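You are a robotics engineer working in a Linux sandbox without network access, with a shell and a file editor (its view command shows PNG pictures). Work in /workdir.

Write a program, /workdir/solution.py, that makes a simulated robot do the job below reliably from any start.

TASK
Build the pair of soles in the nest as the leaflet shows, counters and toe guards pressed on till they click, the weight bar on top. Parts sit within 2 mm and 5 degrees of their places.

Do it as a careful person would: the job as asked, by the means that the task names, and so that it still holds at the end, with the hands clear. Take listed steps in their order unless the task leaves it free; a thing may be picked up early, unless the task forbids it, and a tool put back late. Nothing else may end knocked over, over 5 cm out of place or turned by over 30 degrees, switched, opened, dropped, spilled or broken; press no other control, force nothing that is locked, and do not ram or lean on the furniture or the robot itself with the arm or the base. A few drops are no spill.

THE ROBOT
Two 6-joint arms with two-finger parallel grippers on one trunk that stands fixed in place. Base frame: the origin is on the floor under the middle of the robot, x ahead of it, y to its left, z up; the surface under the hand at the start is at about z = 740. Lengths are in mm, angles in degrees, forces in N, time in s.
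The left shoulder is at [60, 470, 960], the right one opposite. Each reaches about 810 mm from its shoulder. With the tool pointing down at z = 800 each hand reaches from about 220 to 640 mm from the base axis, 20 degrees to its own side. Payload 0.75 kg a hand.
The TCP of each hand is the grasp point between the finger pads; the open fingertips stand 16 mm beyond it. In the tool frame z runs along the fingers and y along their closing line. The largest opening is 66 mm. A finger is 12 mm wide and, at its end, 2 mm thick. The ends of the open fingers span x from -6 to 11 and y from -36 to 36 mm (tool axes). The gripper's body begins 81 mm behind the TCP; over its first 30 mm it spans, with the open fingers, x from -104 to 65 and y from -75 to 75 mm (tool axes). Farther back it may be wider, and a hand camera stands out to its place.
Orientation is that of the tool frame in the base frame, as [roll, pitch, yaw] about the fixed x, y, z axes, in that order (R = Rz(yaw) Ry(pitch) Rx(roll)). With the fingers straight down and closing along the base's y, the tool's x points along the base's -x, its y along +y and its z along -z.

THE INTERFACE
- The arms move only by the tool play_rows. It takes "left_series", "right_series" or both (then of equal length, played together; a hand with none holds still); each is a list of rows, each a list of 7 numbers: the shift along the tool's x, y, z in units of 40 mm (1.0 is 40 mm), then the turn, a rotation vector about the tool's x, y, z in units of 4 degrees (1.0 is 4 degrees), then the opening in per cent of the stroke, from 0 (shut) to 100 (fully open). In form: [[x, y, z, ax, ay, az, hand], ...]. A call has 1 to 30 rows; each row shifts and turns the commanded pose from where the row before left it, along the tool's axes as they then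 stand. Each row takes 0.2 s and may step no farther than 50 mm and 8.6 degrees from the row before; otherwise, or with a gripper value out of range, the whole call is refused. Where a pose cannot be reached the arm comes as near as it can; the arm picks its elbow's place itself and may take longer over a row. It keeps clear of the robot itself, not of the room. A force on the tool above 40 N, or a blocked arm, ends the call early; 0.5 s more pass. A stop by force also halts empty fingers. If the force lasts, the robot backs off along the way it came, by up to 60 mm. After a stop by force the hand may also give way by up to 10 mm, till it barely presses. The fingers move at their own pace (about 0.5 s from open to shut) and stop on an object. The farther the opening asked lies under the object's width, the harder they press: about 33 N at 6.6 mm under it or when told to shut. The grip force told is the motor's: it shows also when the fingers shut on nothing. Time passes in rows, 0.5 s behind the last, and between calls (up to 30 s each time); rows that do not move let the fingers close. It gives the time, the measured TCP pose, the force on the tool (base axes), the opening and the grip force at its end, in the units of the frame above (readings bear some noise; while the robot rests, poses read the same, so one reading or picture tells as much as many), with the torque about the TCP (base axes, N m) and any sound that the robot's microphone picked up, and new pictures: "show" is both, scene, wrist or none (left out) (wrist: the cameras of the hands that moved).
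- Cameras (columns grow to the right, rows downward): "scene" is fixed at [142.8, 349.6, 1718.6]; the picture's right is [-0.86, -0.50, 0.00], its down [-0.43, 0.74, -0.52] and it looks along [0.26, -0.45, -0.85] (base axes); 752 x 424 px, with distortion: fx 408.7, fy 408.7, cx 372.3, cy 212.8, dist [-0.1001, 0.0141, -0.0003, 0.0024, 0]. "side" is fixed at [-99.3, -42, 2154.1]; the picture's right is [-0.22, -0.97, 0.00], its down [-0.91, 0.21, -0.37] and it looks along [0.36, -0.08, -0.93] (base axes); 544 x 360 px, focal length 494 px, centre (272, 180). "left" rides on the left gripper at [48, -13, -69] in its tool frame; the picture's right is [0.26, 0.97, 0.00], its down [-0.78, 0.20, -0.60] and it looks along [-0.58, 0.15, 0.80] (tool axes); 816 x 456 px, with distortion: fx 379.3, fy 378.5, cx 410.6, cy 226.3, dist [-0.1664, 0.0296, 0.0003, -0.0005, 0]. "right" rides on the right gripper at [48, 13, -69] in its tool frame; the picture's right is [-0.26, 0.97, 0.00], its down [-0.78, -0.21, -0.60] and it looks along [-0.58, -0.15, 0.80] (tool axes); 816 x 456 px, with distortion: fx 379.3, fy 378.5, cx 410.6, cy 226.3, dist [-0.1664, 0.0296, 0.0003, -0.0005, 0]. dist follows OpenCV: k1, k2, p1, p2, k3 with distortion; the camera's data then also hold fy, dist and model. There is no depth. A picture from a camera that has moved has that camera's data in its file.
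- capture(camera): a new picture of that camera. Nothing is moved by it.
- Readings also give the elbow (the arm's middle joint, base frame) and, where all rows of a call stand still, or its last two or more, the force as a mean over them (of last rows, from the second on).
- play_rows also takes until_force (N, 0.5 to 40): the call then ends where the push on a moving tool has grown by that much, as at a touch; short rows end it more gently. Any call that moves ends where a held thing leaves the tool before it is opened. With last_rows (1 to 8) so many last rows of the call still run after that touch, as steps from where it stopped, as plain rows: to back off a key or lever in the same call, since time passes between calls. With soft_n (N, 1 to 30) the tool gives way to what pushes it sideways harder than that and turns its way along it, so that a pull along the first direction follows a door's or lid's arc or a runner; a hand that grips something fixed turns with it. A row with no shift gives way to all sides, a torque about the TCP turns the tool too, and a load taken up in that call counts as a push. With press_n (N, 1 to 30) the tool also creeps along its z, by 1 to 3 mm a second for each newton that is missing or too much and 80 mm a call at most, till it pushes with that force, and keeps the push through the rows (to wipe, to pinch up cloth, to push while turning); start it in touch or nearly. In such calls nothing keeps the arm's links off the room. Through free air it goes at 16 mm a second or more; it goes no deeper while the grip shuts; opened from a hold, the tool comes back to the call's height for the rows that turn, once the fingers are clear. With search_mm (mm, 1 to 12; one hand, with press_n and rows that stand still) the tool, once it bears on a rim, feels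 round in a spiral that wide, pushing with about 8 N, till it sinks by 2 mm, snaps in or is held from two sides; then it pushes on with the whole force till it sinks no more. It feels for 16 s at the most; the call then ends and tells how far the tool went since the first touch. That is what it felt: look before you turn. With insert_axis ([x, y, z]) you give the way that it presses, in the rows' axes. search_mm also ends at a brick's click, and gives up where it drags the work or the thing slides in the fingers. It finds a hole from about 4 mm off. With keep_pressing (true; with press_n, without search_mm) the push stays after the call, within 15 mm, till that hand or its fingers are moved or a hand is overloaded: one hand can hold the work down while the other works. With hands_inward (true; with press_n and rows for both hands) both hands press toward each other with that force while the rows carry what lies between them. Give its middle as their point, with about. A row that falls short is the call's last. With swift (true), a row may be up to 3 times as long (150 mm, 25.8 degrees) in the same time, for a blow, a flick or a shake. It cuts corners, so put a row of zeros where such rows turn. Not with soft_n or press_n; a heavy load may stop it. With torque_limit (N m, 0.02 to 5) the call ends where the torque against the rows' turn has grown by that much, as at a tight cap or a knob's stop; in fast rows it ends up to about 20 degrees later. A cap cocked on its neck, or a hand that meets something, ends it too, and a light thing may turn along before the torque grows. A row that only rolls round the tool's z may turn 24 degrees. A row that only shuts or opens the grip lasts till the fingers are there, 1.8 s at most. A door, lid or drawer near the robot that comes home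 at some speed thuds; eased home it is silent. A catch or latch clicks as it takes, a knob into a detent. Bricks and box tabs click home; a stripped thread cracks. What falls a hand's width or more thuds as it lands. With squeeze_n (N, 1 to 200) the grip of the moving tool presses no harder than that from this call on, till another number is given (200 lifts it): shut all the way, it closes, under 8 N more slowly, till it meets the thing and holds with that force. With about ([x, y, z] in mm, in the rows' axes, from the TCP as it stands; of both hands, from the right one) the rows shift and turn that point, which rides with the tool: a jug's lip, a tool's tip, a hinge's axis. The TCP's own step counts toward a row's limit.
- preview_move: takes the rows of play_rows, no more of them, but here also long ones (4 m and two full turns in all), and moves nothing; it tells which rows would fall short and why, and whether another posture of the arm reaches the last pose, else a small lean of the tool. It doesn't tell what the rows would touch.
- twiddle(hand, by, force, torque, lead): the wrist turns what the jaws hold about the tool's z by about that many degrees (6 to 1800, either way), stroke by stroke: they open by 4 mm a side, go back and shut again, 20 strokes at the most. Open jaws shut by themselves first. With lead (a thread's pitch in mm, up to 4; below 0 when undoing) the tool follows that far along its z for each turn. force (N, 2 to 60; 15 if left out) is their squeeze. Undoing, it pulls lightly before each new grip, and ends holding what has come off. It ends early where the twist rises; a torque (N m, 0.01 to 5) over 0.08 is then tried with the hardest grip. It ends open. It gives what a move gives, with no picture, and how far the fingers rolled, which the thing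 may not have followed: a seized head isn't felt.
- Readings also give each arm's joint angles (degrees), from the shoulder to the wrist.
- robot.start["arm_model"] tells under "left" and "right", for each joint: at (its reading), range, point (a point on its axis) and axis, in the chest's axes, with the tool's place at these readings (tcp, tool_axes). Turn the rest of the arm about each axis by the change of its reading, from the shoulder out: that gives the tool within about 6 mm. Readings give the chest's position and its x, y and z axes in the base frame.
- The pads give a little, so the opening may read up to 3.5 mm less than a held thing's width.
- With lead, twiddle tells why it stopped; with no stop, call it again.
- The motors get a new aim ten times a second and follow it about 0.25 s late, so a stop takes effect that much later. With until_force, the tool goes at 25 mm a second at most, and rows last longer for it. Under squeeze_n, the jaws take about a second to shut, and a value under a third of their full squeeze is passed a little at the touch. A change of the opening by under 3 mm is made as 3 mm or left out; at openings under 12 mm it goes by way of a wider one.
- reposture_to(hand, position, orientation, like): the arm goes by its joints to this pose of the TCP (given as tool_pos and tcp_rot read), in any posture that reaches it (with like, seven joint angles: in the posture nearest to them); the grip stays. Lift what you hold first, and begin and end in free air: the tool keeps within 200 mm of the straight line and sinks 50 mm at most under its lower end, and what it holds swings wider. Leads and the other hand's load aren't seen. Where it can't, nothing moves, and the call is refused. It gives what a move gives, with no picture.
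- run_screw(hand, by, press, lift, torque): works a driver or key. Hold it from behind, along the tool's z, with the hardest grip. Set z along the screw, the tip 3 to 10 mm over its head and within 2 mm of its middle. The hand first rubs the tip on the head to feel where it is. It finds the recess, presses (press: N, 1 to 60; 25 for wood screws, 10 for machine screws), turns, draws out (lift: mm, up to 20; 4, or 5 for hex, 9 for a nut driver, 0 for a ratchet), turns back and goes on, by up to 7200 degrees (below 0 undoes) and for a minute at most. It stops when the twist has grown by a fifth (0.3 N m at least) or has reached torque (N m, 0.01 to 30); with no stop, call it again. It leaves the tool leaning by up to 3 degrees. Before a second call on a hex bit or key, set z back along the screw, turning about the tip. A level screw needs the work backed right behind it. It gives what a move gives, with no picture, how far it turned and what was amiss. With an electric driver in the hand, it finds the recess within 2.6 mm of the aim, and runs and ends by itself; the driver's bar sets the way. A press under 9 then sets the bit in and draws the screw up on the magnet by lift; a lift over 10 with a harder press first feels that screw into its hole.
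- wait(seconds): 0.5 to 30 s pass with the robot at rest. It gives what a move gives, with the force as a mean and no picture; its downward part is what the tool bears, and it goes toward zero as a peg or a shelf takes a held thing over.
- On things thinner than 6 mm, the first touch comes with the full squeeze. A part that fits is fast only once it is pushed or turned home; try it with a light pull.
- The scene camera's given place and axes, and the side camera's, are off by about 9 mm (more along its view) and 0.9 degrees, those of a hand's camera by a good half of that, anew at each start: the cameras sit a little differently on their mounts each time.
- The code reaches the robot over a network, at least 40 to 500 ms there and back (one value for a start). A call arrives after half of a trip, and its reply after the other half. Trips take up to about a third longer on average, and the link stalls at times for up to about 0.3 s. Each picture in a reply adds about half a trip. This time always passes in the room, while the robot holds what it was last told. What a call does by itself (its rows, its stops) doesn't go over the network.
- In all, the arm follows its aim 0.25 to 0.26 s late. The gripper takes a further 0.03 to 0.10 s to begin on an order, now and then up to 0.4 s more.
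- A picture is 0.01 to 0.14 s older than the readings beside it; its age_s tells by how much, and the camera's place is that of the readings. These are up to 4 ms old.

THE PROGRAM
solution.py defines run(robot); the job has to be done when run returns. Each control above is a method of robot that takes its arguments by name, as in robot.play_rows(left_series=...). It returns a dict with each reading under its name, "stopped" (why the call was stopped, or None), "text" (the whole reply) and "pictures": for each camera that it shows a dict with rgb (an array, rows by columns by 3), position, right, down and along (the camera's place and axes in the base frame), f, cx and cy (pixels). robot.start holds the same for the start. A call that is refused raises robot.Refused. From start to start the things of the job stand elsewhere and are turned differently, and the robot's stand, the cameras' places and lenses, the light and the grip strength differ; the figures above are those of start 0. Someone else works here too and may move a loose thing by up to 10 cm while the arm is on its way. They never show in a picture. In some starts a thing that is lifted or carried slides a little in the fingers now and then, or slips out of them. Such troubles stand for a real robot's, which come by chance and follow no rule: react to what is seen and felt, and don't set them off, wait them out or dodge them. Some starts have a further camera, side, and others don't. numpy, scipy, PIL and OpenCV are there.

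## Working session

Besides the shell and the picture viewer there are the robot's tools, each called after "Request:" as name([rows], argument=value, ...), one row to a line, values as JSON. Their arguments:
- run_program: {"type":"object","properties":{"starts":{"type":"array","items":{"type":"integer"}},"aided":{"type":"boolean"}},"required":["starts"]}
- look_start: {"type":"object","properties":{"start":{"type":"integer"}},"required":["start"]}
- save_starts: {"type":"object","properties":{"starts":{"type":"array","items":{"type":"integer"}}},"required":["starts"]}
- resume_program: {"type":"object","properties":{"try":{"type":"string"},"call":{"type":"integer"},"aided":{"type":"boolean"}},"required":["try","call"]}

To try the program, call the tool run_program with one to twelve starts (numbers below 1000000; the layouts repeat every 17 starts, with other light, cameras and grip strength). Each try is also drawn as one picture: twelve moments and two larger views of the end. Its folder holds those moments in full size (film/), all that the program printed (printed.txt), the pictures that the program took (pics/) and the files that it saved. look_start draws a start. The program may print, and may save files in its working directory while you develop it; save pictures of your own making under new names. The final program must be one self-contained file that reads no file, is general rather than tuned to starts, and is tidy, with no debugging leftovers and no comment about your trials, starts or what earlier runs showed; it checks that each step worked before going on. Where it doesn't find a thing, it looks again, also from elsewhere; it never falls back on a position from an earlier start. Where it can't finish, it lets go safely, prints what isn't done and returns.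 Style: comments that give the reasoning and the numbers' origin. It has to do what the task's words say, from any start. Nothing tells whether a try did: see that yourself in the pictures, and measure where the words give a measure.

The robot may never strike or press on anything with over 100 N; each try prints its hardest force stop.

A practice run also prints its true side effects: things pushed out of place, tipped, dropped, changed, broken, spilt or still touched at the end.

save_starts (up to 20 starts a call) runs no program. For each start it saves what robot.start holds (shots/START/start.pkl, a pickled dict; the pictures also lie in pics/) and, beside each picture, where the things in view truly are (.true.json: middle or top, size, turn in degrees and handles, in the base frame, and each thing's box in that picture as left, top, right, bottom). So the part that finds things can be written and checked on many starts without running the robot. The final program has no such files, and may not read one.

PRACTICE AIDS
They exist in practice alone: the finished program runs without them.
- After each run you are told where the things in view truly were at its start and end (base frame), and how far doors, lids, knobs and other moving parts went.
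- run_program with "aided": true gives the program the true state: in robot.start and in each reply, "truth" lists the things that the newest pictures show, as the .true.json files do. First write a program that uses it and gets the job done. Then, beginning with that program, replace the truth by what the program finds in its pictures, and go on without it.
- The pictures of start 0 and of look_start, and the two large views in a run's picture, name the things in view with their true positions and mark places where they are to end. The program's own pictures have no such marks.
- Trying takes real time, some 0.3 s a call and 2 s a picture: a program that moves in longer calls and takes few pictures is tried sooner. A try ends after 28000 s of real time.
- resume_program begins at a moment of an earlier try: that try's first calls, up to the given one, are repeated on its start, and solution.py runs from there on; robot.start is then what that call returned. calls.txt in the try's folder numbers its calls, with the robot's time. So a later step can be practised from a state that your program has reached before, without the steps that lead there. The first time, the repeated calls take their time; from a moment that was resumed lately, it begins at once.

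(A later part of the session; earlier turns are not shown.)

```bash
cd /workdir; cat src/k_job.py
```

```text
# ---------------------------------------------------------------- handling one part

GUIDED = (*WALLS, 'midsole', 'insole', 'weight bar')  # led down by hand; the others drop in from the rim
HOVER = 2.5  # over a rim, so that a landing's scatter of 2 mm doesn't touch it


def feelers(thing):
    """The points of a thing that have to lie true; a round one has only its middle."""
    return thing.shape.outline if period_of(thing.kind) > 1 else np.zeros((1, 3))


def nearest_turn(seat, thing):
    """The seat, turned to the thing as far as that leaves the thing looking the same."""
    turn = yaw_of(thing.pose) - yaw_of(seat)
    return seat @ flat(0, 0, 0, turn - wrap(turn, period_of(thing.kind)))


def misfit(thing, seat):
    """How far the worst point of a thing lies off its seat: sideways, and above it."""
    outline = SHAPES[thing.name].outline
    error = apply(thing.pose, outline) - apply(nearest_turn(seat, thing), outline)
    return np.array([norm(error[:, :2]).max(), error[:, 2].max()])


class Handler(Bench):
    """Takes parts up and sets them down."""

    def held(self):
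        return next((thing for thing in self.map.things if thing.holder), None)

    def lying_on(self, base):
        """The loose parts that lie on a thing."""
        top = heights([base])
        return [part for part in self.others(base, self.nest, *self.built.values())
                if part.pose[2, 3] > base.pose[2, 3] + 1.5 - 3 * (base is self.nest)
                and (at_cells(top, footprint(part, part.pose)) > TABLE).any()]

    def check_on(self, thing, arm):
        """Makes sure, by the arm's newest picture, that a thing is still there and lies free."""
        self.map.loosen(thing, spread((1.5, 1.5, 0), (0, 0, 1)))
        picture, before = Picture(arm, *arm.snapshot()), thing.pose
        self.absorb([picture], wanted=self.missing())
        note(' view', self.map.support([picture], thing), to_twist(inverse(before) @ thing.pose) / spread(1, 1), thing.pose[:3, 3], picture=picture)
        if 0 <= self.borne_out([picture], thing) < 0.4:
            self.hunt(thing, before[:3, 3])
            raise Setback('it is not where it was')
        if self.lying_on(thing):
            raise Setback('something lies on it')

    def take(self, thing, arm, grasp):
        clear = thing.shape.height - grasp.tips + 7
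        thing.tried.append((arm, grasp))
        thing.tamped = arm.snapped = False
        self.go(arm, raised(thing.pose @ grasp.hand, clear + 45), grip=grasp.opening, show=True)
        self.check_on(thing, arm)
        arm.land(raised(thing.pose @ grasp.hand, clear), show=True)
        self.check_on(thing, arm)
        goal, leeway = thing.pose @ grasp.hand, (grasp.opening - grasp.width) / 2
        arm.true_up(goal, TIP + np.outer((-0.5, 0.5), (0, grasp.opening, 0)), clear, 0.3 * leeway)
        arm.lower(raised(goal, 0.5))
        # Nipped at its upper edge the thin shank would squirt away, so the tips go down to its bed.
        arm.dip(goal[2, 3] + (-1.2 if thing.kind == 'shank' else 0.5))
        found = inverse(arm.hand) @ thing.pose
        # 15 N hold the light parts without marring them; those that bear a load get the full squeeze.
        arm.set_grip(0, squeeze_n=200 if thing.kind in (*WALLS, 'weight bar') else 15)
        note(' grip', arm.opening, grasp.width, arm.squeeze, (arm.hand - goal)[:3, 3], arm.push)
        # The table keeps a fallen wall aslant between the fingers, which makes it seem thicker.
        if not 0.4 * grasp.width < arm.opening < grasp.width + (7 if thing.roll else 3):
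            self.map.loosen(thing, spread((3, 3, 0), (0, 0, 5)))
            raise Setback('the fingers did not find it')
        self.enter_held(thing, arm, grasp, found)

    def raise_held(self, thing):
        """Lifts a thing that was just taken; the heavy bar slowly, and from nearer if need be."""
        arm = thing.holder
        if thing.kind != 'weight bar':
            return arm.move(raised(arm.hand, 25))
        hand = raised(Planner(self, thing).slid_nearer(), 2)
        note('  slide', (hand - arm.hand)[:3, 3], arm.leverage(arm.hand), arm.leverage(hand))
        arm.bear(BAR_WEIGHT)
        arm.play(arm.line([hand], 10) + arm.between(hand, raised(hand, TRAVEL + 10 - TABLE), 7))
        note('  lifted', thing.pose[:3, 3], (arm.sent - arm.joints) / DEG, arm.bias / DEG, arm.reply[arm.side + '_force'])

    def enter_held(self, thing, arm, grasp, found):
        """Enters a thing as held: where the open hand found it, centred and squared by the fingers."""
        off = to_twist(found @ grasp.hand) * [1, 0, 1, 0, 1, 0]
        thing.grasp = grasp
        self.map.put(thing, from_twist(off) @ inverse(grasp.hand), spread((0.6, 0.6, 0.4), 1.5), arm)

    def enter_released(self, thing, level):
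        pose = thing.pose
        self.map.put(thing, flat(*pose[:2, 3], level, yaw_of(pose)), spread((1, 1, 1.5), (2, 2, 1.5)))

    def measure_held(self, thing):
        """Measures the held thing and what is under it, and gives its pose in the hand."""
        arm = thing.holder
        # The pads give by 0.04 mm per newton; the rest of the lost width is the thing's own give.
        share = min(1.0, (arm.opening + 0.04 * arm.squeeze) / thing.grasp.width)
        thing.shape = SHAPES[thing.name].squashed(thing.grasp.hand, share)
        shot, before = arm.snapshot(), thing.value
        self.map.loosen(thing, spread((0.4, 0.3, 0.2), 0.5))
        picture = Picture(arm, *shot)
        self.absorb([picture], 14)
        if self.borne_out([picture], thing) < 0.55:  # it may have slid or turned in the fingers
            note('  doubt', self.map.support([picture], thing), picture=picture)
            hand, camera = self.map.hand(picture), self.map.camera(picture)
            steps = np.eye(6)[[0, 2, 4, 5]] * spread(3, 8)
            best = max((Sighting([(picture, camera)], thing, hand @ shift(*TIP) @ from_twist(step)
                                 @ shift(*-TIP) @ before, spread(4, 10), self.others())
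                        for step in np.vstack([0 * steps[0], steps, -steps, 2 * steps, -2 * steps])),
                       key=lambda sighting: sighting.hits)
            shape, picture = thing.shape, Picture(arm, *shot)
            self.map.put(thing, inverse(hand) @ best.pose, spread(1, 2), arm)
            thing.shape = shape
            self.absorb([picture], 8)
        note(' held', self.map.support([picture], thing), to_twist(inverse(before) @ thing.value) / spread(1, 1), arm.opening, picture.wobble / spread(1, 1), picture=picture)
        if self.borne_out([picture], thing) < 0.35:
            raise Setback('it does not show in the fingers as it should')
        return from_twist(picture.wobble) @ thing.value

    def line_up(self, thing, seat, height, tolerance, dip=0.0):
        """Brings the held thing true over its seat, until a picture bears that out."""
        for attempt in range(5):
            held = self.measure_held(thing)
            goal = nearest_turn(seat(), thing) @ inverse(held)
            if not thing.holder.true_up(goal, apply(held, feelers(thing)), height,
                                        tolerance + 0.15 * attempt, dip):
                break
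        return goal

    def lay_true(self, insole, seat):
        """Lays an insole down, anew till it lies well within the 2 mm that the walls leave it."""
        for attempt in range(4):
            insole.holder.dip(self.line_up(insole, seat, HOVER, 0.6, HOVER)[2, 3])
            note('  laid', misfit(insole, seat()))
            if misfit(insole, seat())[0] < 1.0 + 0.15 * attempt:
                break

    def lead_down(self, thing, seat):
        """Leads the held thing past its rim and down to its seat; gives whether it got there."""
        arm, rim = thing.holder, HOLD[thing.kind][1]
        if thing.kind == 'midsole':
            # Its play is least 1.5 mm below the rim, and the fingers can't follow it much deeper.
            arm.dip(self.line_up(thing, seat, rim + HOVER, 0.45, HOVER + 1.5)[2, 3] + rim - 3.5)
            self.measure_held(thing)
            note('  down', misfit(thing, seat()), arm.push, to_twist(inverse(seat()) @ thing.pose) / spread(1, 1))
            return misfit(thing, seat())[1] < rim - 1
        goal = self.line_up(thing, seat, rim + HOVER, 0.6, HOVER)
        if not arm.dip(goal[2, 3] + rim - 3):
            return False
        arm.lower(raised(goal, HOVER if thing.kind == 'insole' else 0.0), show=True)
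        self.measure_held(thing)
        note('  down', misfit(thing, seat()), arm.push, to_twist(inverse(nearest_turn(seat(), thing)) @ thing.pose) / spread(1, 1))
        if misfit(thing, seat())[1] > 0.7 * rim and not arm.snapped:
            return False
        if thing.kind == 'insole':
            self.lay_true(thing, seat)
        else:
            arm.dip(goal[2, 3])
        if thing.kind in WALLS and not arm.snapped:
            # Pressed at its bend a wall rears up at its ends, and clicks only once they are down too.
            foot = apply(thing.pose, [*apply(thing.grasp.hand, TIP)[:2], 0])
            inward = apply(thing.pose, thing.shape.outline).mean(0) - foot
            with contextlib.suppress(Setback):  # a stop by force only ends this try
                arm.press(foot, np.cross((0, 0, 1), inward) / norm(inward))
        return arm.snapped or thing.kind not in WALLS

    def put(self, thing, seat, turn):
        """Puts the held thing into its seat; seat is a function, as the pictures keep refining it."""
        arm, rim = thing.holder, HOLD[thing.kind][1]
        if thing.kind == 'insole' and misfit(thing, seat()).max() < 5:
            # Lifted out again, it could catch on a wall, so it is only nudged into place.
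            self.lay_true(thing, seat)
            return self.let_go(thing, seat()[2, 3])
        self.raise_held(thing)
        for _ in range(4):
            self.go(arm, raised(seat() @ turn @ inverse(thing.value), rim + 14), show=True)
            if thing.kind not in GUIDED:
                self.line_up(thing, seat, rim + HOVER, 0.45)
                break
            if self.lead_down(thing, seat):
                break
        else:
            raise Setback('it does not go in')
        note('  let go', misfit(thing, seat()), to_twist(inverse(nearest_turn(seat(), thing)) @ thing.pose) / spread(1, 1))
        self.let_go(thing, seat()[2, 3])

    def tamp(self, thing, seat):
        """Pushes a thing that has stuck on its way in down to its seat, with the shut fingertips."""
        thing.tamped = True
        _, arm, touch, _ = Planner(self, thing, touches).best(thing.pose, [thing.pose])
        if arm is None:
            return
        goal = thing.pose @ touch.hand
        self.go(arm, raised(goal, 4), grip=0, squeeze_n=15)
        arm.true_up(goal, TIP[None], 4, 1.5, 6)
        note('  tamp', thing.name, arm.side, misfit(thing, seat), goal[:3, 3])
        arm.dip((nearest_turn(seat, thing) @ touch.hand)[2, 3])
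        self.map.loosen(thing, spread((1, 1, 3), (6, 6, 1) if thing.foot is None else 1.5))
        arm.move(raised(arm.hand, 25))

    def nudge(self, thing, push):
        """Shoves a thing a millimetre or so with a closing finger, which is far finer than the arm."""
        _, arm, grasp, _ = Planner(self, thing, lambda _: straddles(thing, push)).best(thing.pose, [thing.pose])
        if arm is None:
            raise Setback(f'no arm can push the {thing.name}')
        goal = thing.pose @ grasp.hand
        self.go(arm, raised(goal, 20), grip=grasp.opening)
        arm.true_up(goal, TIP[None], 20, 1.0)
        arm.lower(raised(goal, 1))
        if arm.dip(goal[2, 3]):
            picture, cloud = Picture(arm, *arm.snapshot()), thing.shape.cloud
            self.absorb([picture])
            # The outline is filled in, as the finger's edge may meet it between two of its points.
            surface = np.linspace(cloud[:-1], cloud[1:], 8)[:, norm(np.diff(cloud, axis=0)) < 6]
            x, y, z = apply(picture.mount @ self.map.seen(picture, thing), surface).T
            way = push @ arm.hand[:3, 1]
            facing = y[(abs(x - TIP[0]) < 6) & (abs(y) < arm.opening / 2) & (z < TIP[2])]
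            note('  nudge', thing.name, arm.side, np.degrees(np.arcsin(grasp.hand[2, 0])), push, arm.hand[:3, 1] * way, arm.opening, facing.min(), facing.max(), (arm.hand - goal)[:3, 3], picture=picture)
            if len(facing):
                arm.set_grip(2 * (max(-np.sign(way) * facing) - abs(way)), squeeze_n=15)
                note('  closed', arm.grip, arm.opening, arm.squeeze)
                arm.set_grip(grasp.opening)
        arm.move(raised(arm.hand, 25))

    def let_go(self, thing, level):
        arm = thing.holder
        thing.clicked = arm.snapped and thing.kind in WALLS
        self.enter_released(thing, level)
        # A finger that grazed a fitted wall on its way up would drag the sole out of its pocket.
        arm.set_grip(thing.grasp.opening + (5 if thing.clicked else -3))
        arm.bear(0)
        arm.move(raised(arm.hand, 25))

    def set_down(self, thing, spot):
        """Sets the held thing on the table."""
        arm, goal = thing.holder, spot @ thing.grasp.release
        self.go(arm, raised(goal, 10))
        arm.lower(raised(goal, 1))
        arm.dip(goal[2, 3] + 1)
        self.let_go(thing, TABLE)
        if thing.roll:  # it tips and rocks, and has to be found anew
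            self.hunt(thing, spot[:3, 3])
        else:
            self.map.put(thing, thing.pose, spread((3, 3, 0.15), (0.05, 0.05, 5)))

    def free_hand(self):
        """After a setback: what the hand still holds is set down, what it lost is looked for."""
        arm, thing = self.working, self.held()
        if thing and thing.kind in WALLS and arm.snapped:  # lifting it now would lift the whole sole
            return self.let_go(thing, thing.pose[2, 3])
        if thing:
            arm.set_grip(0)
        if thing and arm.opening < 0.4 * thing.grasp.width:
            arm.bear(0)
            self.hunt(thing, thing.pose[:3, 3])
        elif thing and thing.pose[2, 3] < TABLE + 3:
            self.let_go(thing, TABLE)
        elif thing:
            self.set_down(thing, Planner(self, thing).spot_for_held())
        elif arm and arm.grip == 0:
            arm.set_grip(min(arm.opening + LEEWAY - 3, STROKE))


# ---------------------------------------------------------------- the job

class Job(Handler):
    """Fills the seats in the leaflet's order."""

    def seat(self, kind, foot):
        """Where a part belongs, going by the part that takes it."""
        if kind == 'weight bar':
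            return self.nest.pose @ shift(z=OUTSOLE_FLOOR + 14 + 4)
        if kind == 'outsole':
            return self.nest.pose @ shift(y=POCKET_Y * SIDES[foot])
        if kind == 'midsole':
            return self.built['outsole', foot].pose @ shift(z=OUTSOLE_FLOOR)
        midsole = self.built['midsole', foot].pose
        if kind in RECESS:
            x, y = RECESS[kind]
            return midsole @ shift(x, -SIDES[foot] * y, 14 - SHAPES[kind].height)
        if kind in WALLS:
            return midsole @ shift(WALLS[kind][0], 0, 10 - OUTSOLE_FLOOR)
        return midsole @ shift(z=14)

    def allow_for_play(self, times=1):
        """A touch can shift the soles within their play of about a mm."""
        for part in self.built.values():
            self.map.loosen(part, times * spread((0.4, 0.4, 0), (0, 0, 0.2)))

    # ---- checking

    def fills_recess(self, picture, thing, seat):
        """Whether a shank's dark fills its recess and keeps inside it, give or take 2 pixels."""
        outline = thing.shape.outline
        along = np.roll(outline, -1, 0) - np.roll(outline, 1, 0)
        outward = np.cross(along, (0, 0, 1)) / norm(along)[:, None]
        rings = [outline + offset * outward + [0, 0, thing.shape.height] for offset in (-1.6, 1.6)]
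        rgb = at_pixels(picture.image, project(apply(inverse(self.map.camera(picture)) @ seat, rings)))
        inside, outside = rgb[..., 1] < 0.55 * np.median(rgb[1, :, 1])
        note('  fill', inside.mean(), outside.mean(), picture=picture)
        return inside.mean() > 0.9 and outside.mean() < 0.05

    def sits(self, thing, kind, foot):
        """Whether the map has a thing on its seat; one that lies on a rim is 3.6 mm high or more."""
        seat = self.seat(kind, foot)
        aside, above = misfit(thing, seat)
        return norm((thing.pose - seat)[:2, 3]) < 1.6 and aside < 3.0 and above < 1.8

    def look_at(self, seat, thing):
        """Pictures of a seat from two sides, as one view can't tell a high edge from a far one."""
        return self.pictures_from(self.views(seat[:3, 3], 150 + thing.shape.radius, 2, apart=95 * DEG))

    def inspect(self, thing, kind, foot):
        """Whether a part that was just placed sits, or has clicked home."""
        self.allow_for_play()
        pictures = self.look_at(self.seat(kind, foot), thing)
        if kind == 'shank':  # its edges can't be told from the recess's
            self.map.forget(thing)
        self.absorb(pictures)
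        note('  after', self.map.support(pictures, thing), misfit(thing, self.seat(kind, foot)), to_twist(inverse(nearest_turn(self.seat(kind, foot), thing)) @ thing.pose) / spread(1, 1), thing.pose[:3, 3], picture=pictures[-1])
        seat = self.seat(kind, foot)
        if kind == 'shank' and all([self.fills_recess(picture, thing, seat) for picture in pictures]):
            self.map.put(thing, seat, spread((0.5, 0.5, 0.1), (0.1, 0.1, 1)))
            return True
        if self.borne_out(pictures, thing) < 0.5:
            self.hunt(thing, seat[:3, 3])
        return thing in self.map.things and (thing.clicked if kind in WALLS else self.sits(thing, kind, foot))

    def spares(self, kind, foot):
        """The parts for a seat that are not built in."""
        return [part for part in self.parts if part.kind == kind and part.foot in (foot, None)
                and part not in self.built.values()]

    def filled(self, kind, foot):
        """Whether a seat is filled; a part that lies there is inspected, and counted if it sits."""
        for thing in self.spares(kind, foot):
            if (thing in self.map.things and thing.tried
                    and norm((thing.pose - self.seat(kind, foot))[:2, 3]) < 12):
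                if self.inspect(thing, kind, foot):
                    self.map.settle(thing, self.seat(kind, foot)[2, 3])
                    self.built[kind, foot] = thing
                note('RESULT', kind, foot, (kind, foot) in self.built)
        return (kind, foot) in self.built

    # ---- building

    def choose(self, kind, foot):
        """The part for a seat: of two like ones, that on the nest, else that on the foot's side."""
        spares = self.spares(kind, foot)
        if not any(part in self.map.things for part in spares):
            self.hunt(spares[0])
        spares = [part for part in spares if part in self.map.things]
        if not spares:
            raise Setback('it is nowhere to be seen')
        on_nest = self.lying_on(self.nest)
        return max(spares, key=lambda part: (part in on_nest, part.pose[1, 3] * SIDES.get(foot, 0)))

    def carry(self, thing, arm, grasp, spot):
        """Takes a thing to a spot on the table."""
        if arm is None:
            self.hunt(thing, thing.pose[:3, 3])
            raise Setback(f'no arm can take the {thing.name}')
        note(' carry', thing.name, thing.pose[:3, 3], arm.side, spot[:3, 3], yaw_of(spot) / DEG)
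        self.take(thing, arm, grasp)
        self.raise_held(thing)
        self.set_down(thing, spot)

    def advance(self, kind, foot):
        """Makes the next move toward filling a seat: clears the way, hands the part on, or fits it."""
        thing = self.choose(kind, foot)
        for other in self.lying_on(self.nest) + self.lying_on(thing) + [thing]:
            if other is not thing or thing.roll:
                return self.carry(other, *Planner(self, other).by_way_of_table(other.pose)[1:])
        planner, turns = Planner(self, thing), turns_of(kind)
        height = {'insole': HOVER, 'midsole': 3.0}.get(kind, (kind not in GUIDED) * (HOLD[kind][1] + HOVER))
        goals = [raised(self.seat(kind, foot) @ turn, height) for turn in turns]
        cost, arm, grasp, k = planner.best(thing.pose, goals)
        note(kind, foot, thing.pose[:3, 3], 'cost', cost, arm and arm.side, grasp and np.degrees(np.arcsin(grasp.hand[2, 0])))
        aside, above = misfit(thing, self.seat(kind, foot))
        stuck = kind in (*RECESS, 'midsole') and aside < 4 and above < HOLD[kind][1] + 0.5
        if stuck and (arm is None or not thing.tamped):
            return self.tamp(thing, self.seat(kind, foot))
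        if cost > 10:
            roundabout, *leg = planner.by_way_of_table(thing.pose, goals)
            if roundabout + 6 <= cost:
                return self.carry(thing, *leg)
        self.take(thing, arm, grasp)
        self.allow_for_play()
        self.put(thing, lambda: self.seat(kind, foot), turns[k])

    def drift(self, foot):
        """How far the heel and the ball of a finished sole lie off their places, in the nest's axes.

        The midsole is hidden by now; it is taken to lie a third of the way from outsole to insole.
        """
        outsole, insole = (inverse(self.seat('outsole', foot)) @ self.built[kind, foot].pose
                           for kind in ('outsole', 'insole'))
        points = np.array([(RECESS[kind][0], 0, 0) for kind in ('heel cushion', 'ball pad')])
        return (apply(outsole, points) - points + (insole - outsole)[:3, 3] / 3) * [1, 1, 0]

    def centre(self, foot):
        """Brings a finished sole back to the middle of its pocket, from where pressing has shoved it.

        The plays of outsole, midsole and pad add up to 2.4 mm, which is more than is allowed.
        """
        axes = self.nest.pose[:3, :3]
        for attempt in range(5):
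            heel, ball = self.drift(foot)
            note(' drift', foot, heel, ball, (inverse(self.seat('outsole', foot)) @ self.built['insole', foot].pose)[:2, 3])
            if max(norm(heel), norm(ball)) < 0.7 + 0.1 * attempt:
                return
            if abs(ball[1]) > 0.5 + 0.1 * attempt:
                # Pushed at the waist, the heel goes 1.6 times as far as the ball, till its play ends.
                room = max(POCKET_PLAY + heel[1] * np.sign(ball[1]), 0)
                way = 0.4 * abs(ball[1]) + 0.6 * min(1.6 * abs(ball[1]), room)
                self.nudge(self.built['outsole', foot], -np.sign(ball[1]) * way * axes[:, 1])
            else:  # pushed at the heel, the sole turns about its ball
                self.nudge(self.built['heel counter', foot], -axes @ heel)
            self.allow_for_play(2)
            self.absorb(self.look_at(self.seat('insole', foot), self.built['insole', foot]))

    def fill(self, kind, foot):
        """Works on one seat till it is filled; gives the last setback if that fails."""
        trouble = 'it does not sit'
        for _ in range(14):
            checkpoint(self)
            try:
                self.free_hand()
                if self.filled(kind, foot):
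                    return None
                self.advance(kind, foot)
            except Setback as setback:
                trouble = str(setback)
                note('SETBACK', setback)
        return trouble

    def build(self):
        """Fills the seats one by one; gives the trouble that stopped it, if any."""
        for shank in [part for part in self.parts if part.kind == 'shank']:
            if shank not in self.map.things:  # unseen, it might be buried under a sole
                self.hunt(shank)
        for kind, foot in ORDER:
            if (kind, foot) not in self.built and (trouble := self.fill(kind, foot)):
                return trouble
            if kind == 'insole':
                with contextlib.suppress(Setback):  # each part still sits in the one that takes it
                    self.centre(foot)
        return None

    def withdraw(self, refused):
        """Sets down what is still held, and takes the open hand well clear of the work."""
        for _ in range(4):
            try:
                self.free_hand()
                if self.working:
                    self.park(self.working)
                return
            except (Setback, refused) as setback:
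                print(f'Withdrawing: {setback}')

    def undone(self):
        return [f'{foot or ""} {kind}'.strip() for kind, foot in ORDER if (kind, foot) not in self.built]


def run(robot):
    job = Job(robot)
    try:
        job.survey()
        trouble = job.build()
    except (Setback, robot.Refused) as setback:
        trouble = str(setback)
    job.withdraw(robot.Refused)
    if job.undone():
        print(f'Not done: {", ".join(job.undone())} ({trouble}).')
    else:
        print('Both soles are built, with the weight bar on top.')
```

```bash
cd /workdir; cat src/j_grasp.py src/h_room.py
```

```text
# ---------------------------------------------------------------- choosing a grasp

WAIST = (-20.0, -3.4)  # where a right sole is narrowest and its sides are parallel
# Per kind: the fingertips' height over its underside, and how far it sinks below its seat's rim.
# A wall is taken high enough for the inner finger to stay clear of the midsole.
HOLD = {'outsole': (4.0, POCKET_DEPTH), 'midsole': (5.0, 6.0), 'shank': (0.5, 4.0),
        'heel cushion': (2.0, 8.0), 'side pad': (2.0, 8.0), 'ball pad': (2.0, 8.0),
        'toe guard': (12.0, 8.0), 'heel counter': (18.0, 8.0), 'insole': (0.7, 26.0),
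        'weight bar': (3.0, PIN_HEIGHT - 22)}
PITCHES = (0, 10, -10, 20, -20, 28, -28, 35, -35, 42, -42, 47, 52, 55)  # till the body meets the table
LEEWAY = 11.0  # the fingers open by this much more than the width of what they take
BAR_WEIGHT, BAR_LEVERAGE = 5.0, 485.0  # farther out than this, the shoulder barely lifts the bar
FACE = np.mgrid[-3.5:8.5:13j, 0:0:1j, -8:16:49j].reshape(3, -1).T  # a finger's inner face


class Grasp:
    """A hand's pose in a thing's frame, the width between the fingers, and a cost."""

    def __init__(self, tips, heading, pitch, top, width, cost, leeway=LEEWAY, rough=False):
        # A leaning finger has one corner lower. The middle of what it touches goes to the point,
        # since a curved wall turns in the pinch until it stands square there.
        face = apply(hand_pose((0, 0, 0), heading, pitch), FACE)
        lowest = face[:, 2].min()
        middle = face[face[:, 2] <= lowest + top - tips[2]].mean(0)
        self.hand = hand_pose(tips - np.r_[middle[:2], lowest], heading, pitch)
        self.tips, self.width, self.opening = tips[2], width, min(width + leeway, STROKE)
        self.rough = rough  # the thing may turn in the fingers, so this only serves to fetch it
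        self.cost = cost + (pitch / (20 * DEG)) ** 2 + 0.5 * (pitch < 0)
        self.release = self.hand  # the hand's pose over the place where the thing is put


def rolling_grasps(thing):
    """All ways to pinch a fallen wall by an end, with a change of lean that rolls it back.

    One such turn takes it from upside down onto its back, or from there onto its base; it needs
    to come within 30 degrees only, and tips over by itself. Without a turn it is just fetched.
    """
    wanted, ways = thing.roll - ROLLS[0] * (thing.roll > ROLLS[0]), []
    for along, flip, pitch in itertools.product((0.08, 0.92), (0, np.pi), PITCHES):
        inner, outer = (apply(thing.shape.rest, wall_point(
            thing.kind, thing.foot, np.array([along]), across, lambda h: h / 2))[0] for across in (0, 1))
        middle, normal = (inner + outer) / 2, (outer - inner) / norm(outer - inner)
        heading = np.arctan(-normal[0] / normal[1]) + flip
        # The pinch turns the wall till that end stands square between the fingers.
        squared = rotation(np.cross(normal, normal * [1, 1, 0]))
        cloud = (thing.shape.cloud - middle) @ squared.T + middle
        for lean in PITCHES:
            short = wanted - (lean - pitch) * np.cos(flip)
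            if abs(short) <= 30 or lean == pitch:
                grasp = Grasp(middle - [0, 0, 3], heading, pitch * DEG, middle[2] + 7, 3.4,
                              (short / 15) ** 2, LEEWAY + 4, lean == pitch)
                hand = hand_pose((0, 0, 0), heading, lean * DEG)
                wall_then = apply(hand @ inverse(grasp.hand), cloud)
                lowest = min(wall_then[:, 2].min(), apply(hand, FACE)[:, 2].min() - 1)
                grasp.release = shift(*-wall_then[:, :2].mean(0), -lowest) @ hand
                ways.append(grasp)
    return ways


def grasps(thing):
    """All ways to take a thing, with the closing line level."""
    if thing.roll:
        return rolling_grasps(thing)
    kind, z, top = thing.kind, HOLD[thing.kind][0], thing.shape.height
    a, b = thing.shape.outline[:, :2].max(0)
    if kind in WALLS:  # pinched, best at the middle, where it is pressed on most evenly
        along = np.linspace(0.1, 0.9, 13)
        inner, outer = (wall_point(kind, thing.foot, along, across, lambda h: h) for across in (0, 1))
        lines = [((*(p + q)[:2] / 2, np.clip(p[2] - 10, HOLD['toe guard'][0] - 1, z)),
                  np.arctan2(*(q - p)[1::-1]) + np.pi / 2, p[2], 3.4, 70 * (t - 0.5) ** 2)
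                 for p, q, t in zip(inner, outer, along)]
        # At the edge of reach it is fetched by its top, and from there even aslant.
        lines += [((x, y, top - 7), heading + turn * DEG, top, width, cost + 3 + abs(turn) / 4,
                   LEEWAY + abs(turn) / 3, True)
                  for (x, y, _), heading, top, width, cost in lines if top > 26 for turn in (0, -40, 40)]
    elif thing.foot:
        width = {'outsole': 51.0, 'midsole': 41.8, 'insole': 40.3}[kind]
        x, y = WAIST[0], -SIDES[thing.foot] * WAIST[1]
        lines = [((x, y, z), 0, top, width, 0)]
        # Next to the robot's base the hand has no room to open wide, but can pinch one side.
        for thick, tips in {'outsole': [(3.9, 5.5)], 'midsole': [(13.2, 11)]}.get(kind, ()):
            lines += [((x, y + side * (width - thick) / 2, tips), 0, top, thick, 12, LEEWAY, True)
                      for side in (-1, 1)]
    elif kind == 'weight bar':
        lines = [((0, 0, z), np.pi / 2, top, 2 * a, 0)]
    elif period_of(kind) < 1:
        lines = [((0, 0, z), heading * DEG, top, 2 * a, 0) for heading in range(0, 180, 20)]
    else:  # across, or else end to end
        lines = [((0, 0, z), 0, top, 2 * b, 0), ((0, 0, z), np.pi / 2, top, 2 * a, 4)]
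    if kind in ('shank', 'ball pad'):
        lines += [((0, 0, z), turn * DEG, top, 2 * b, 12 + abs(turn) / 5, LEEWAY + abs(turn) / 3, True)
                  for turn in (-35, -18, 18, 35)]
    if kind == 'shank':  # it may lie in a tight place
        lines += [((x, 0, z), 0, top, 2 * b, 2 + abs(x) / 8 + (LEEWAY - leeway) / 2, leeway)
                  for x in (-18, -9, 0, 9, 18) for leeway in (LEEWAY, 6)]
    if thing.pose[2, 3] > TABLE + 3 and kind not in WALLS:  # it may be half sunk into something
        lines += [((x, y, z + rise), heading, top, width, cost + 2 * rise, *rest)
                  for (x, y, _), heading, _, width, cost, *rest in lines
                  for rise in (1.5, 3, 4.5) if z + rise <= top - 1.5]
    return [Grasp(tips, heading + flip, pitch * DEG, *rest)
            for tips, heading, *rest in lines for flip in (0, np.pi) for pitch in PITCHES]


def touches(thing):
    """All ways to set the shut fingertips on a thing's top, near its highest end."""
    rim = thing.shape.outline * (0.94 if thing.foot else 0.6) + [0, 0, thing.shape.height]
    point = rim[apply(thing.pose, rim)[:, 2].argmax()]
    return [Grasp(point, heading * DEG, pitch * DEG, point[2] + 0.1, 0, 0, 0)
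            for heading in range(0, 360, 30) for pitch in PITCHES]


def straddles(thing, push):
    """All ways to stand astride an outsole's waist or a counter's top, ready to push it that way.

    The hand is set off to one side, so that only one finger touches as they close.
    """
    if thing.kind == 'outsole':
        middle = np.array([WAIST[0], -SIDES[thing.foot] * WAIST[1], thing.shape.height])
        lines, depth, leeway = [(middle - [0, 25.5, 0], middle + [0, 25.5, 0])], 3.5, STROKE - 51
    else:
        lines, depth, leeway = zip(*(wall_point(thing.kind, thing.foot, np.linspace(0.2, 0.8, 9), across,
                                                lambda h: h) for across in (0, 1))), 7, 26
    ways = []
    for p, q in lines:
        across = (q - p) / norm(q - p)
        share = push @ thing.pose[:3, :3] @ across / norm(push)
        tips = (p + q) / 2 + np.sign(share) * across * (leeway / 2 - 5) - [0, 0, depth]
        ways += [Grasp(tips, np.arctan2(*across[1::-1]) + turn, pitch * DEG, p[2], norm(q - p),
                       30 * (1 - share ** 2), leeway)
                 for turn in (np.pi / 2, -np.pi / 2) for pitch in PITCHES]
    return ways


def turns_of(kind):
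    """The turns that leave a thing as it was."""
    step = max(period_of(kind), 30 * DEG)
    return [flat(0, 0, 0, yaw) for yaw in np.arange(0, 2 * np.pi - 0.01, step)]


class Planner:
    """Weighs grasps for one thing against the arms' reach and whatever stands around."""

    def __init__(self, bench, thing, ways=grasps):
        self.bench, self.thing, self.grasps = bench, thing, ways(thing)
        self.heights = heights(bench.others(thing))
        self.near, self.far = grown(self.heights, 2), grown(self.heights, 8)
        known = grown(heights(bench.others()), 4) > TABLE
        self.unknown = grown((~bench.bare & ~known).astype('u1'), 3)

    def strain(self, arm, hand):
        """The cost of a pose to an arm: infinite out of reach, high near a limit."""
        joints = arm.solve(hand, 2.1 * DEG)
        if joints is None or arm.solve(raised(hand, TRAVEL + 40 - hand[2, 3]), 2.1 * DEG) is None:
            return np.inf
        spare = np.minimum(joints - arm.linkage.low, arm.linkage.high - joints).min()
        return (max(0, 1 - spare / (20 * DEG)) * 4 + 5 * (arm.solve(hand, 4 * DEG) is None)
                + max(0, 1 - arm.room(joints) / 20) * 4
                + max(0, 1 - (joints[2] - arm.linkage.crank) / (60 * DEG)) * 5
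                + max(0, arm.leverage(hand) - BAR_LEVERAGE) / 30 * (self.thing.kind == 'weight bar'))

    def crowding(self, arm, hand, opening):
        """The cost of what stands near the hand: infinite if it would be touched."""
        fingers, body = apply(hand, finger_points(opening)), apply(hand, BODY)
        level = np.maximum(fingers[:, 2], fingers[:, 2].min() + 2)
        if ((at_cells(self.heights, fingers) > level).any()
                or (at_cells(self.far, body) > body[:, 2] - 8).any()
                or self.bench.leaflet.touches(np.vstack([body, fingers]), 6)):
            return np.inf
        low = fingers[fingers[:, 2] < TABLE + 14]
        return (5 * (at_cells(self.near, fingers) > level).any()
                + 1.5 * (at_cells(self.far, fingers) > level + 2).any()
                + 3 * at_cells(self.unknown, low).sum() / max(len(low), 1)
                + 3 * at_cells(self.unknown, body[body[:, 2] < TABLE + 30]).any()
                + 2 * self.bench.leaflet.touches(body, 25))

    def best(self, start, goals, exact=True):
        """The cheapest (cost, arm, grasp, goal) that takes the thing from start to one of goals."""
        options = []
        for arm, grasp in itertools.product(self.bench.arms.values(), self.grasps):
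            first = np.inf if exact and grasp.rough else grasp.cost + self.strain(arm, start @ grasp.hand)
            # A grasp that has not led to the goal before makes way for one that is nearly as good.
            first += 2 * sum(arm is other and abs(grasp.hand - tried.hand)[:3, :3].max() < 0.2
                             for other, tried in self.thing.tried)
            for k, goal in enumerate(goals if first < np.inf else ()):
                turn = abs(wrap(yaw_of(goal) - yaw_of(start)))
                cost = first + 2 * self.strain(arm, goal @ grasp.release) + 0.2 * turn
                if cost < np.inf:
                    options.append((cost, arm, grasp, k))
        best = (np.inf, None, None, None)
        for cost, arm, grasp, k in sorted(options, key=lambda option: option[0]):
            if cost >= best[0]:
                break
            cost += self.crowding(arm, start @ grasp.hand, grasp.opening)
            if cost < best[0]:
                cost += self.crowding(arm, goals[k] @ grasp.release, grasp.opening)
            if cost < best[0]:
                best = (cost, arm, grasp, k)
        return best

    def free_spots(self):
        """Poses on the bare table where the thing has room, with the fingers, in the arms' middle."""
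        taken = grown(((self.heights > TABLE) | (self.unknown > 0)).astype('u1'), 12)
        spots = []
        for x, y, yaw in itertools.product(range(240, 560, 20), range(-400, 401, 20),
                                           np.arange(0, period_of(self.thing.kind), np.pi / 4)):
            pose = flat(x, y, TABLE, yaw)
            if not at_cells(taken, footprint(self.thing, pose)).any():
                spots.append(pose)
        return spots

    def by_way_of_table(self, start, goals=()):
        """The cheapest way to a spot from which the goals are in reach: (cost, arm, grasp, spot)."""
        best = (np.inf, None, None, None)
        if self.best(start, [start], exact=False)[0] == np.inf:
            return best
        shoulders = np.array([arm.linkage.shoulder[:2] for arm in self.bench.arms.values()])
        if not goals:
            shoulders = shoulders[None, norm(shoulders - start[:2, 3]).argmin()]
        spots = sorted(self.free_spots(), key=lambda pose: max(
            norm(shoulders - pose[:2, 3]).max(), 400) + 0.2 * norm(start[:2, 3] - pose[:2, 3]))
        for tried, spot in enumerate(spots[:120]):
            if tried >= 16 and best[0] < np.inf:
                break
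            cost, arm, grasp, _ = self.best(start, [spot], exact=False)
            if cost < best[0] and (goals or self.thing.roll):  # a fallen wall may need a further turn
                cost += self.best(spot, goals or [spot])[0]
            if cost < best[0]:
                best = (cost, arm, grasp, spot)
        return best

    def slid_nearer(self):
        """The hand's pose after the shortest slide over bare table that lets it lift the held bar."""
        arm, outline = self.thing.holder, apply(self.thing.pose, self.thing.shape.outline)
        options = [(max(arm.leverage(arm.hand), BAR_LEVERAGE), arm.hand)]
        for angle in np.arange(0, 360, 10) * DEG:
            for way in range(10, 201, 10):
                move = shift(*way * about_z(angle)[:, 0])
                hand, swept = move @ arm.hand, apply(move, outline)
                if ((at_cells(self.far, swept) > TABLE).any() or at_cells(self.unknown, swept).mean() > 0.1
                        or arm.solve(hand, 2 * DEG) is None or not self.bench.clear_of_leaflet(arm, hand, 6)):
                    break
                options.append((max(arm.leverage(hand), BAR_LEVERAGE) + way / 100, hand))
        return min(options, key=lambda option: option[0])[1]

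    def spot_for_held(self):
        """A near and easy spot where the hand can set down what it holds."""
        arm, grasp, best = self.thing.holder, self.thing.grasp, (np.inf, None)
        costs = [(norm((spot - self.thing.pose)[:2, 3]) / 50 + self.strain(arm, spot @ grasp.release), spot)
                 for spot in self.free_spots()]
        for cost, spot in sorted(costs, key=lambda pair: pair[0]):
            if cost < best[0]:
                cost += self.crowding(arm, spot @ grasp.release, grasp.opening)
                best = (cost, spot) if cost < best[0] else best
        if best[1] is None:
            raise Setback('there is no room to set it down')
        return best[1]

# ---------------------------------------------------------------- free space

CELL = 2.0
CELLS = np.mgrid[100:900:CELL, -800:800:CELL].transpose(1, 2, 0)


def at_cells(grid, points):
    index = np.rint((points[..., :2] - CELLS[0, 0]) / CELL).astype(int)
    index = np.clip(index, 0, np.subtract(grid.shape, 1))
    return grid[index[..., 0], index[..., 1]]


def heights(things):
    """The height of these things over each cell of the table."""
    grid = np.full(CELLS.shape[:2], TABLE, 'f4')
    cuts = []
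    for thing in things:
        for z, contours, _ in [(0, [thing.shape.outline[:, :2]], False), *thing.shape.slices]:
            contours = [apply(thing.pose, lift(c, z)) for c in contours]
            cuts.append((contours[0][:, 2].mean(), contours))
    for z, contours in sorted(cuts, key=lambda cut: cut[0]):
        polygons = [np.rint((c[:, 1::-1] - CELLS[0, 0, ::-1]) / CELL * 8).astype('i4')
                    for c in contours]
        cv2.fillPoly(grid, polygons, float(z), shift=3)
    return grid


def grown(grid, margin):
    size = 2 * round(margin / CELL) + 1
    return cv2.dilate(grid, cv2.getStructuringElement(cv2.MORPH_ELLIPSE, (size, size)))


def finger_points(opening):
    corners = finger_corners(opening, [0, 3, 6, 10, 15, 20, 27, 35, 45, 60, 80])
    corners[..., 0] -= 2.3 * (corners[..., 0] < 0)  # the pads reach past the visible far edge
    return np.vstack([(corners + share * (np.roll(corners, 1, 1) - corners)).reshape(-1, 3)
                      for share in (0, 0.33, 0.67)])


def footprint(thing, pose):
    """Points all over the underside of a thing at a pose."""
    outline = thing.shape.outline
    shares = [1] if thing.kind in WALLS and not thing.roll else np.linspace(0.05, 1, 8)
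    return apply(pose, np.vstack([outline * share for share in shares]))


def gap(points, others):
    """The distance of each point from the nearest other one, seen from above."""
    return cKDTree(others[:, :2]).query(points[:, :2])[0]


class Leaflet:
    """The board behind the nest: A3 in a frame, leaning back by 31 degrees from its lower edge."""

    HALF, HEIGHT, LEAN = 215.0, 262.0, 0.6

    def __init__(self, pictures, cameras, nest_pose):
        # Its paper is warmer in colour than the table; the edges are where that contrast is best.
        warmth = [np.clip(chroma_of(picture.image) @ [1, -1], 0, 0.2) for picture in pictures]

        def contrast(pose, points, inward):
            total = 0
            for picture, camera, image in zip(pictures, cameras, warmth):
                pair = project(apply(inverse(camera) @ pose, [points + inward, points - inward]))
                seen = (in_view(pair) & (at_pixels(picture.fingers, pair) == 0)).all(0)
                total += [1, -1] @ at_pixels(image, pair) @ seen
            return total

        foot = np.linspace((0, -150, 0), (0, 150, 0), 30)
        ahead = nest_pose @ shift(z=TABLE - POCKET_FLOOR)
        self.pose = max((ahead @ flat(x, 0, 0, yaw * DEG) for x in range(180, 380, 3)
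                         for yaw in range(-12, 13, 2)), key=lambda p: contrast(p, foot, [6, 0, 0]))
        side = np.outer(np.linspace(5, 150, 20), [self.LEAN, 0, 1])
        out = np.repeat([(0, 1, 0), (0, -1, 0)], 20, 0)
        self.pose = max((self.pose @ shift(y=y) for y in range(-120, 121, 3)), key=lambda p: contrast(
            p, np.vstack([side, side]) + self.HALF * out, -5 * out))

    def blot_out(self, picture, camera):
        """Keeps the search off the printed parts, which begin 20 mm up the board."""
        corners = [(self.LEAN * z, self.HALF * y, z) for y, z in (
            (1, 20), (-1, 20), (-1, self.HEIGHT), (1, self.HEIGHT), (1, 20))]
        border = np.vstack([np.linspace(a, b, 20) for a, b in zip(corners, corners[1:])])
        border = apply(inverse(camera) @ self.pose, border)
        if border[:, 2].max() > 50:
            cv2.fillPoly(picture.blind, [project(border[border[:, 2] > 50]).astype('i4')], 255)

    def touches(self, points, margin):
        x, y, z = apply(inverse(self.pose), points).T
        return bool(((abs(y) < self.HALF + margin) & (z < self.HEIGHT + margin)
                     & (x > self.LEAN * z - margin) & (x < self.LEAN * self.HEIGHT + 40)).any())
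```

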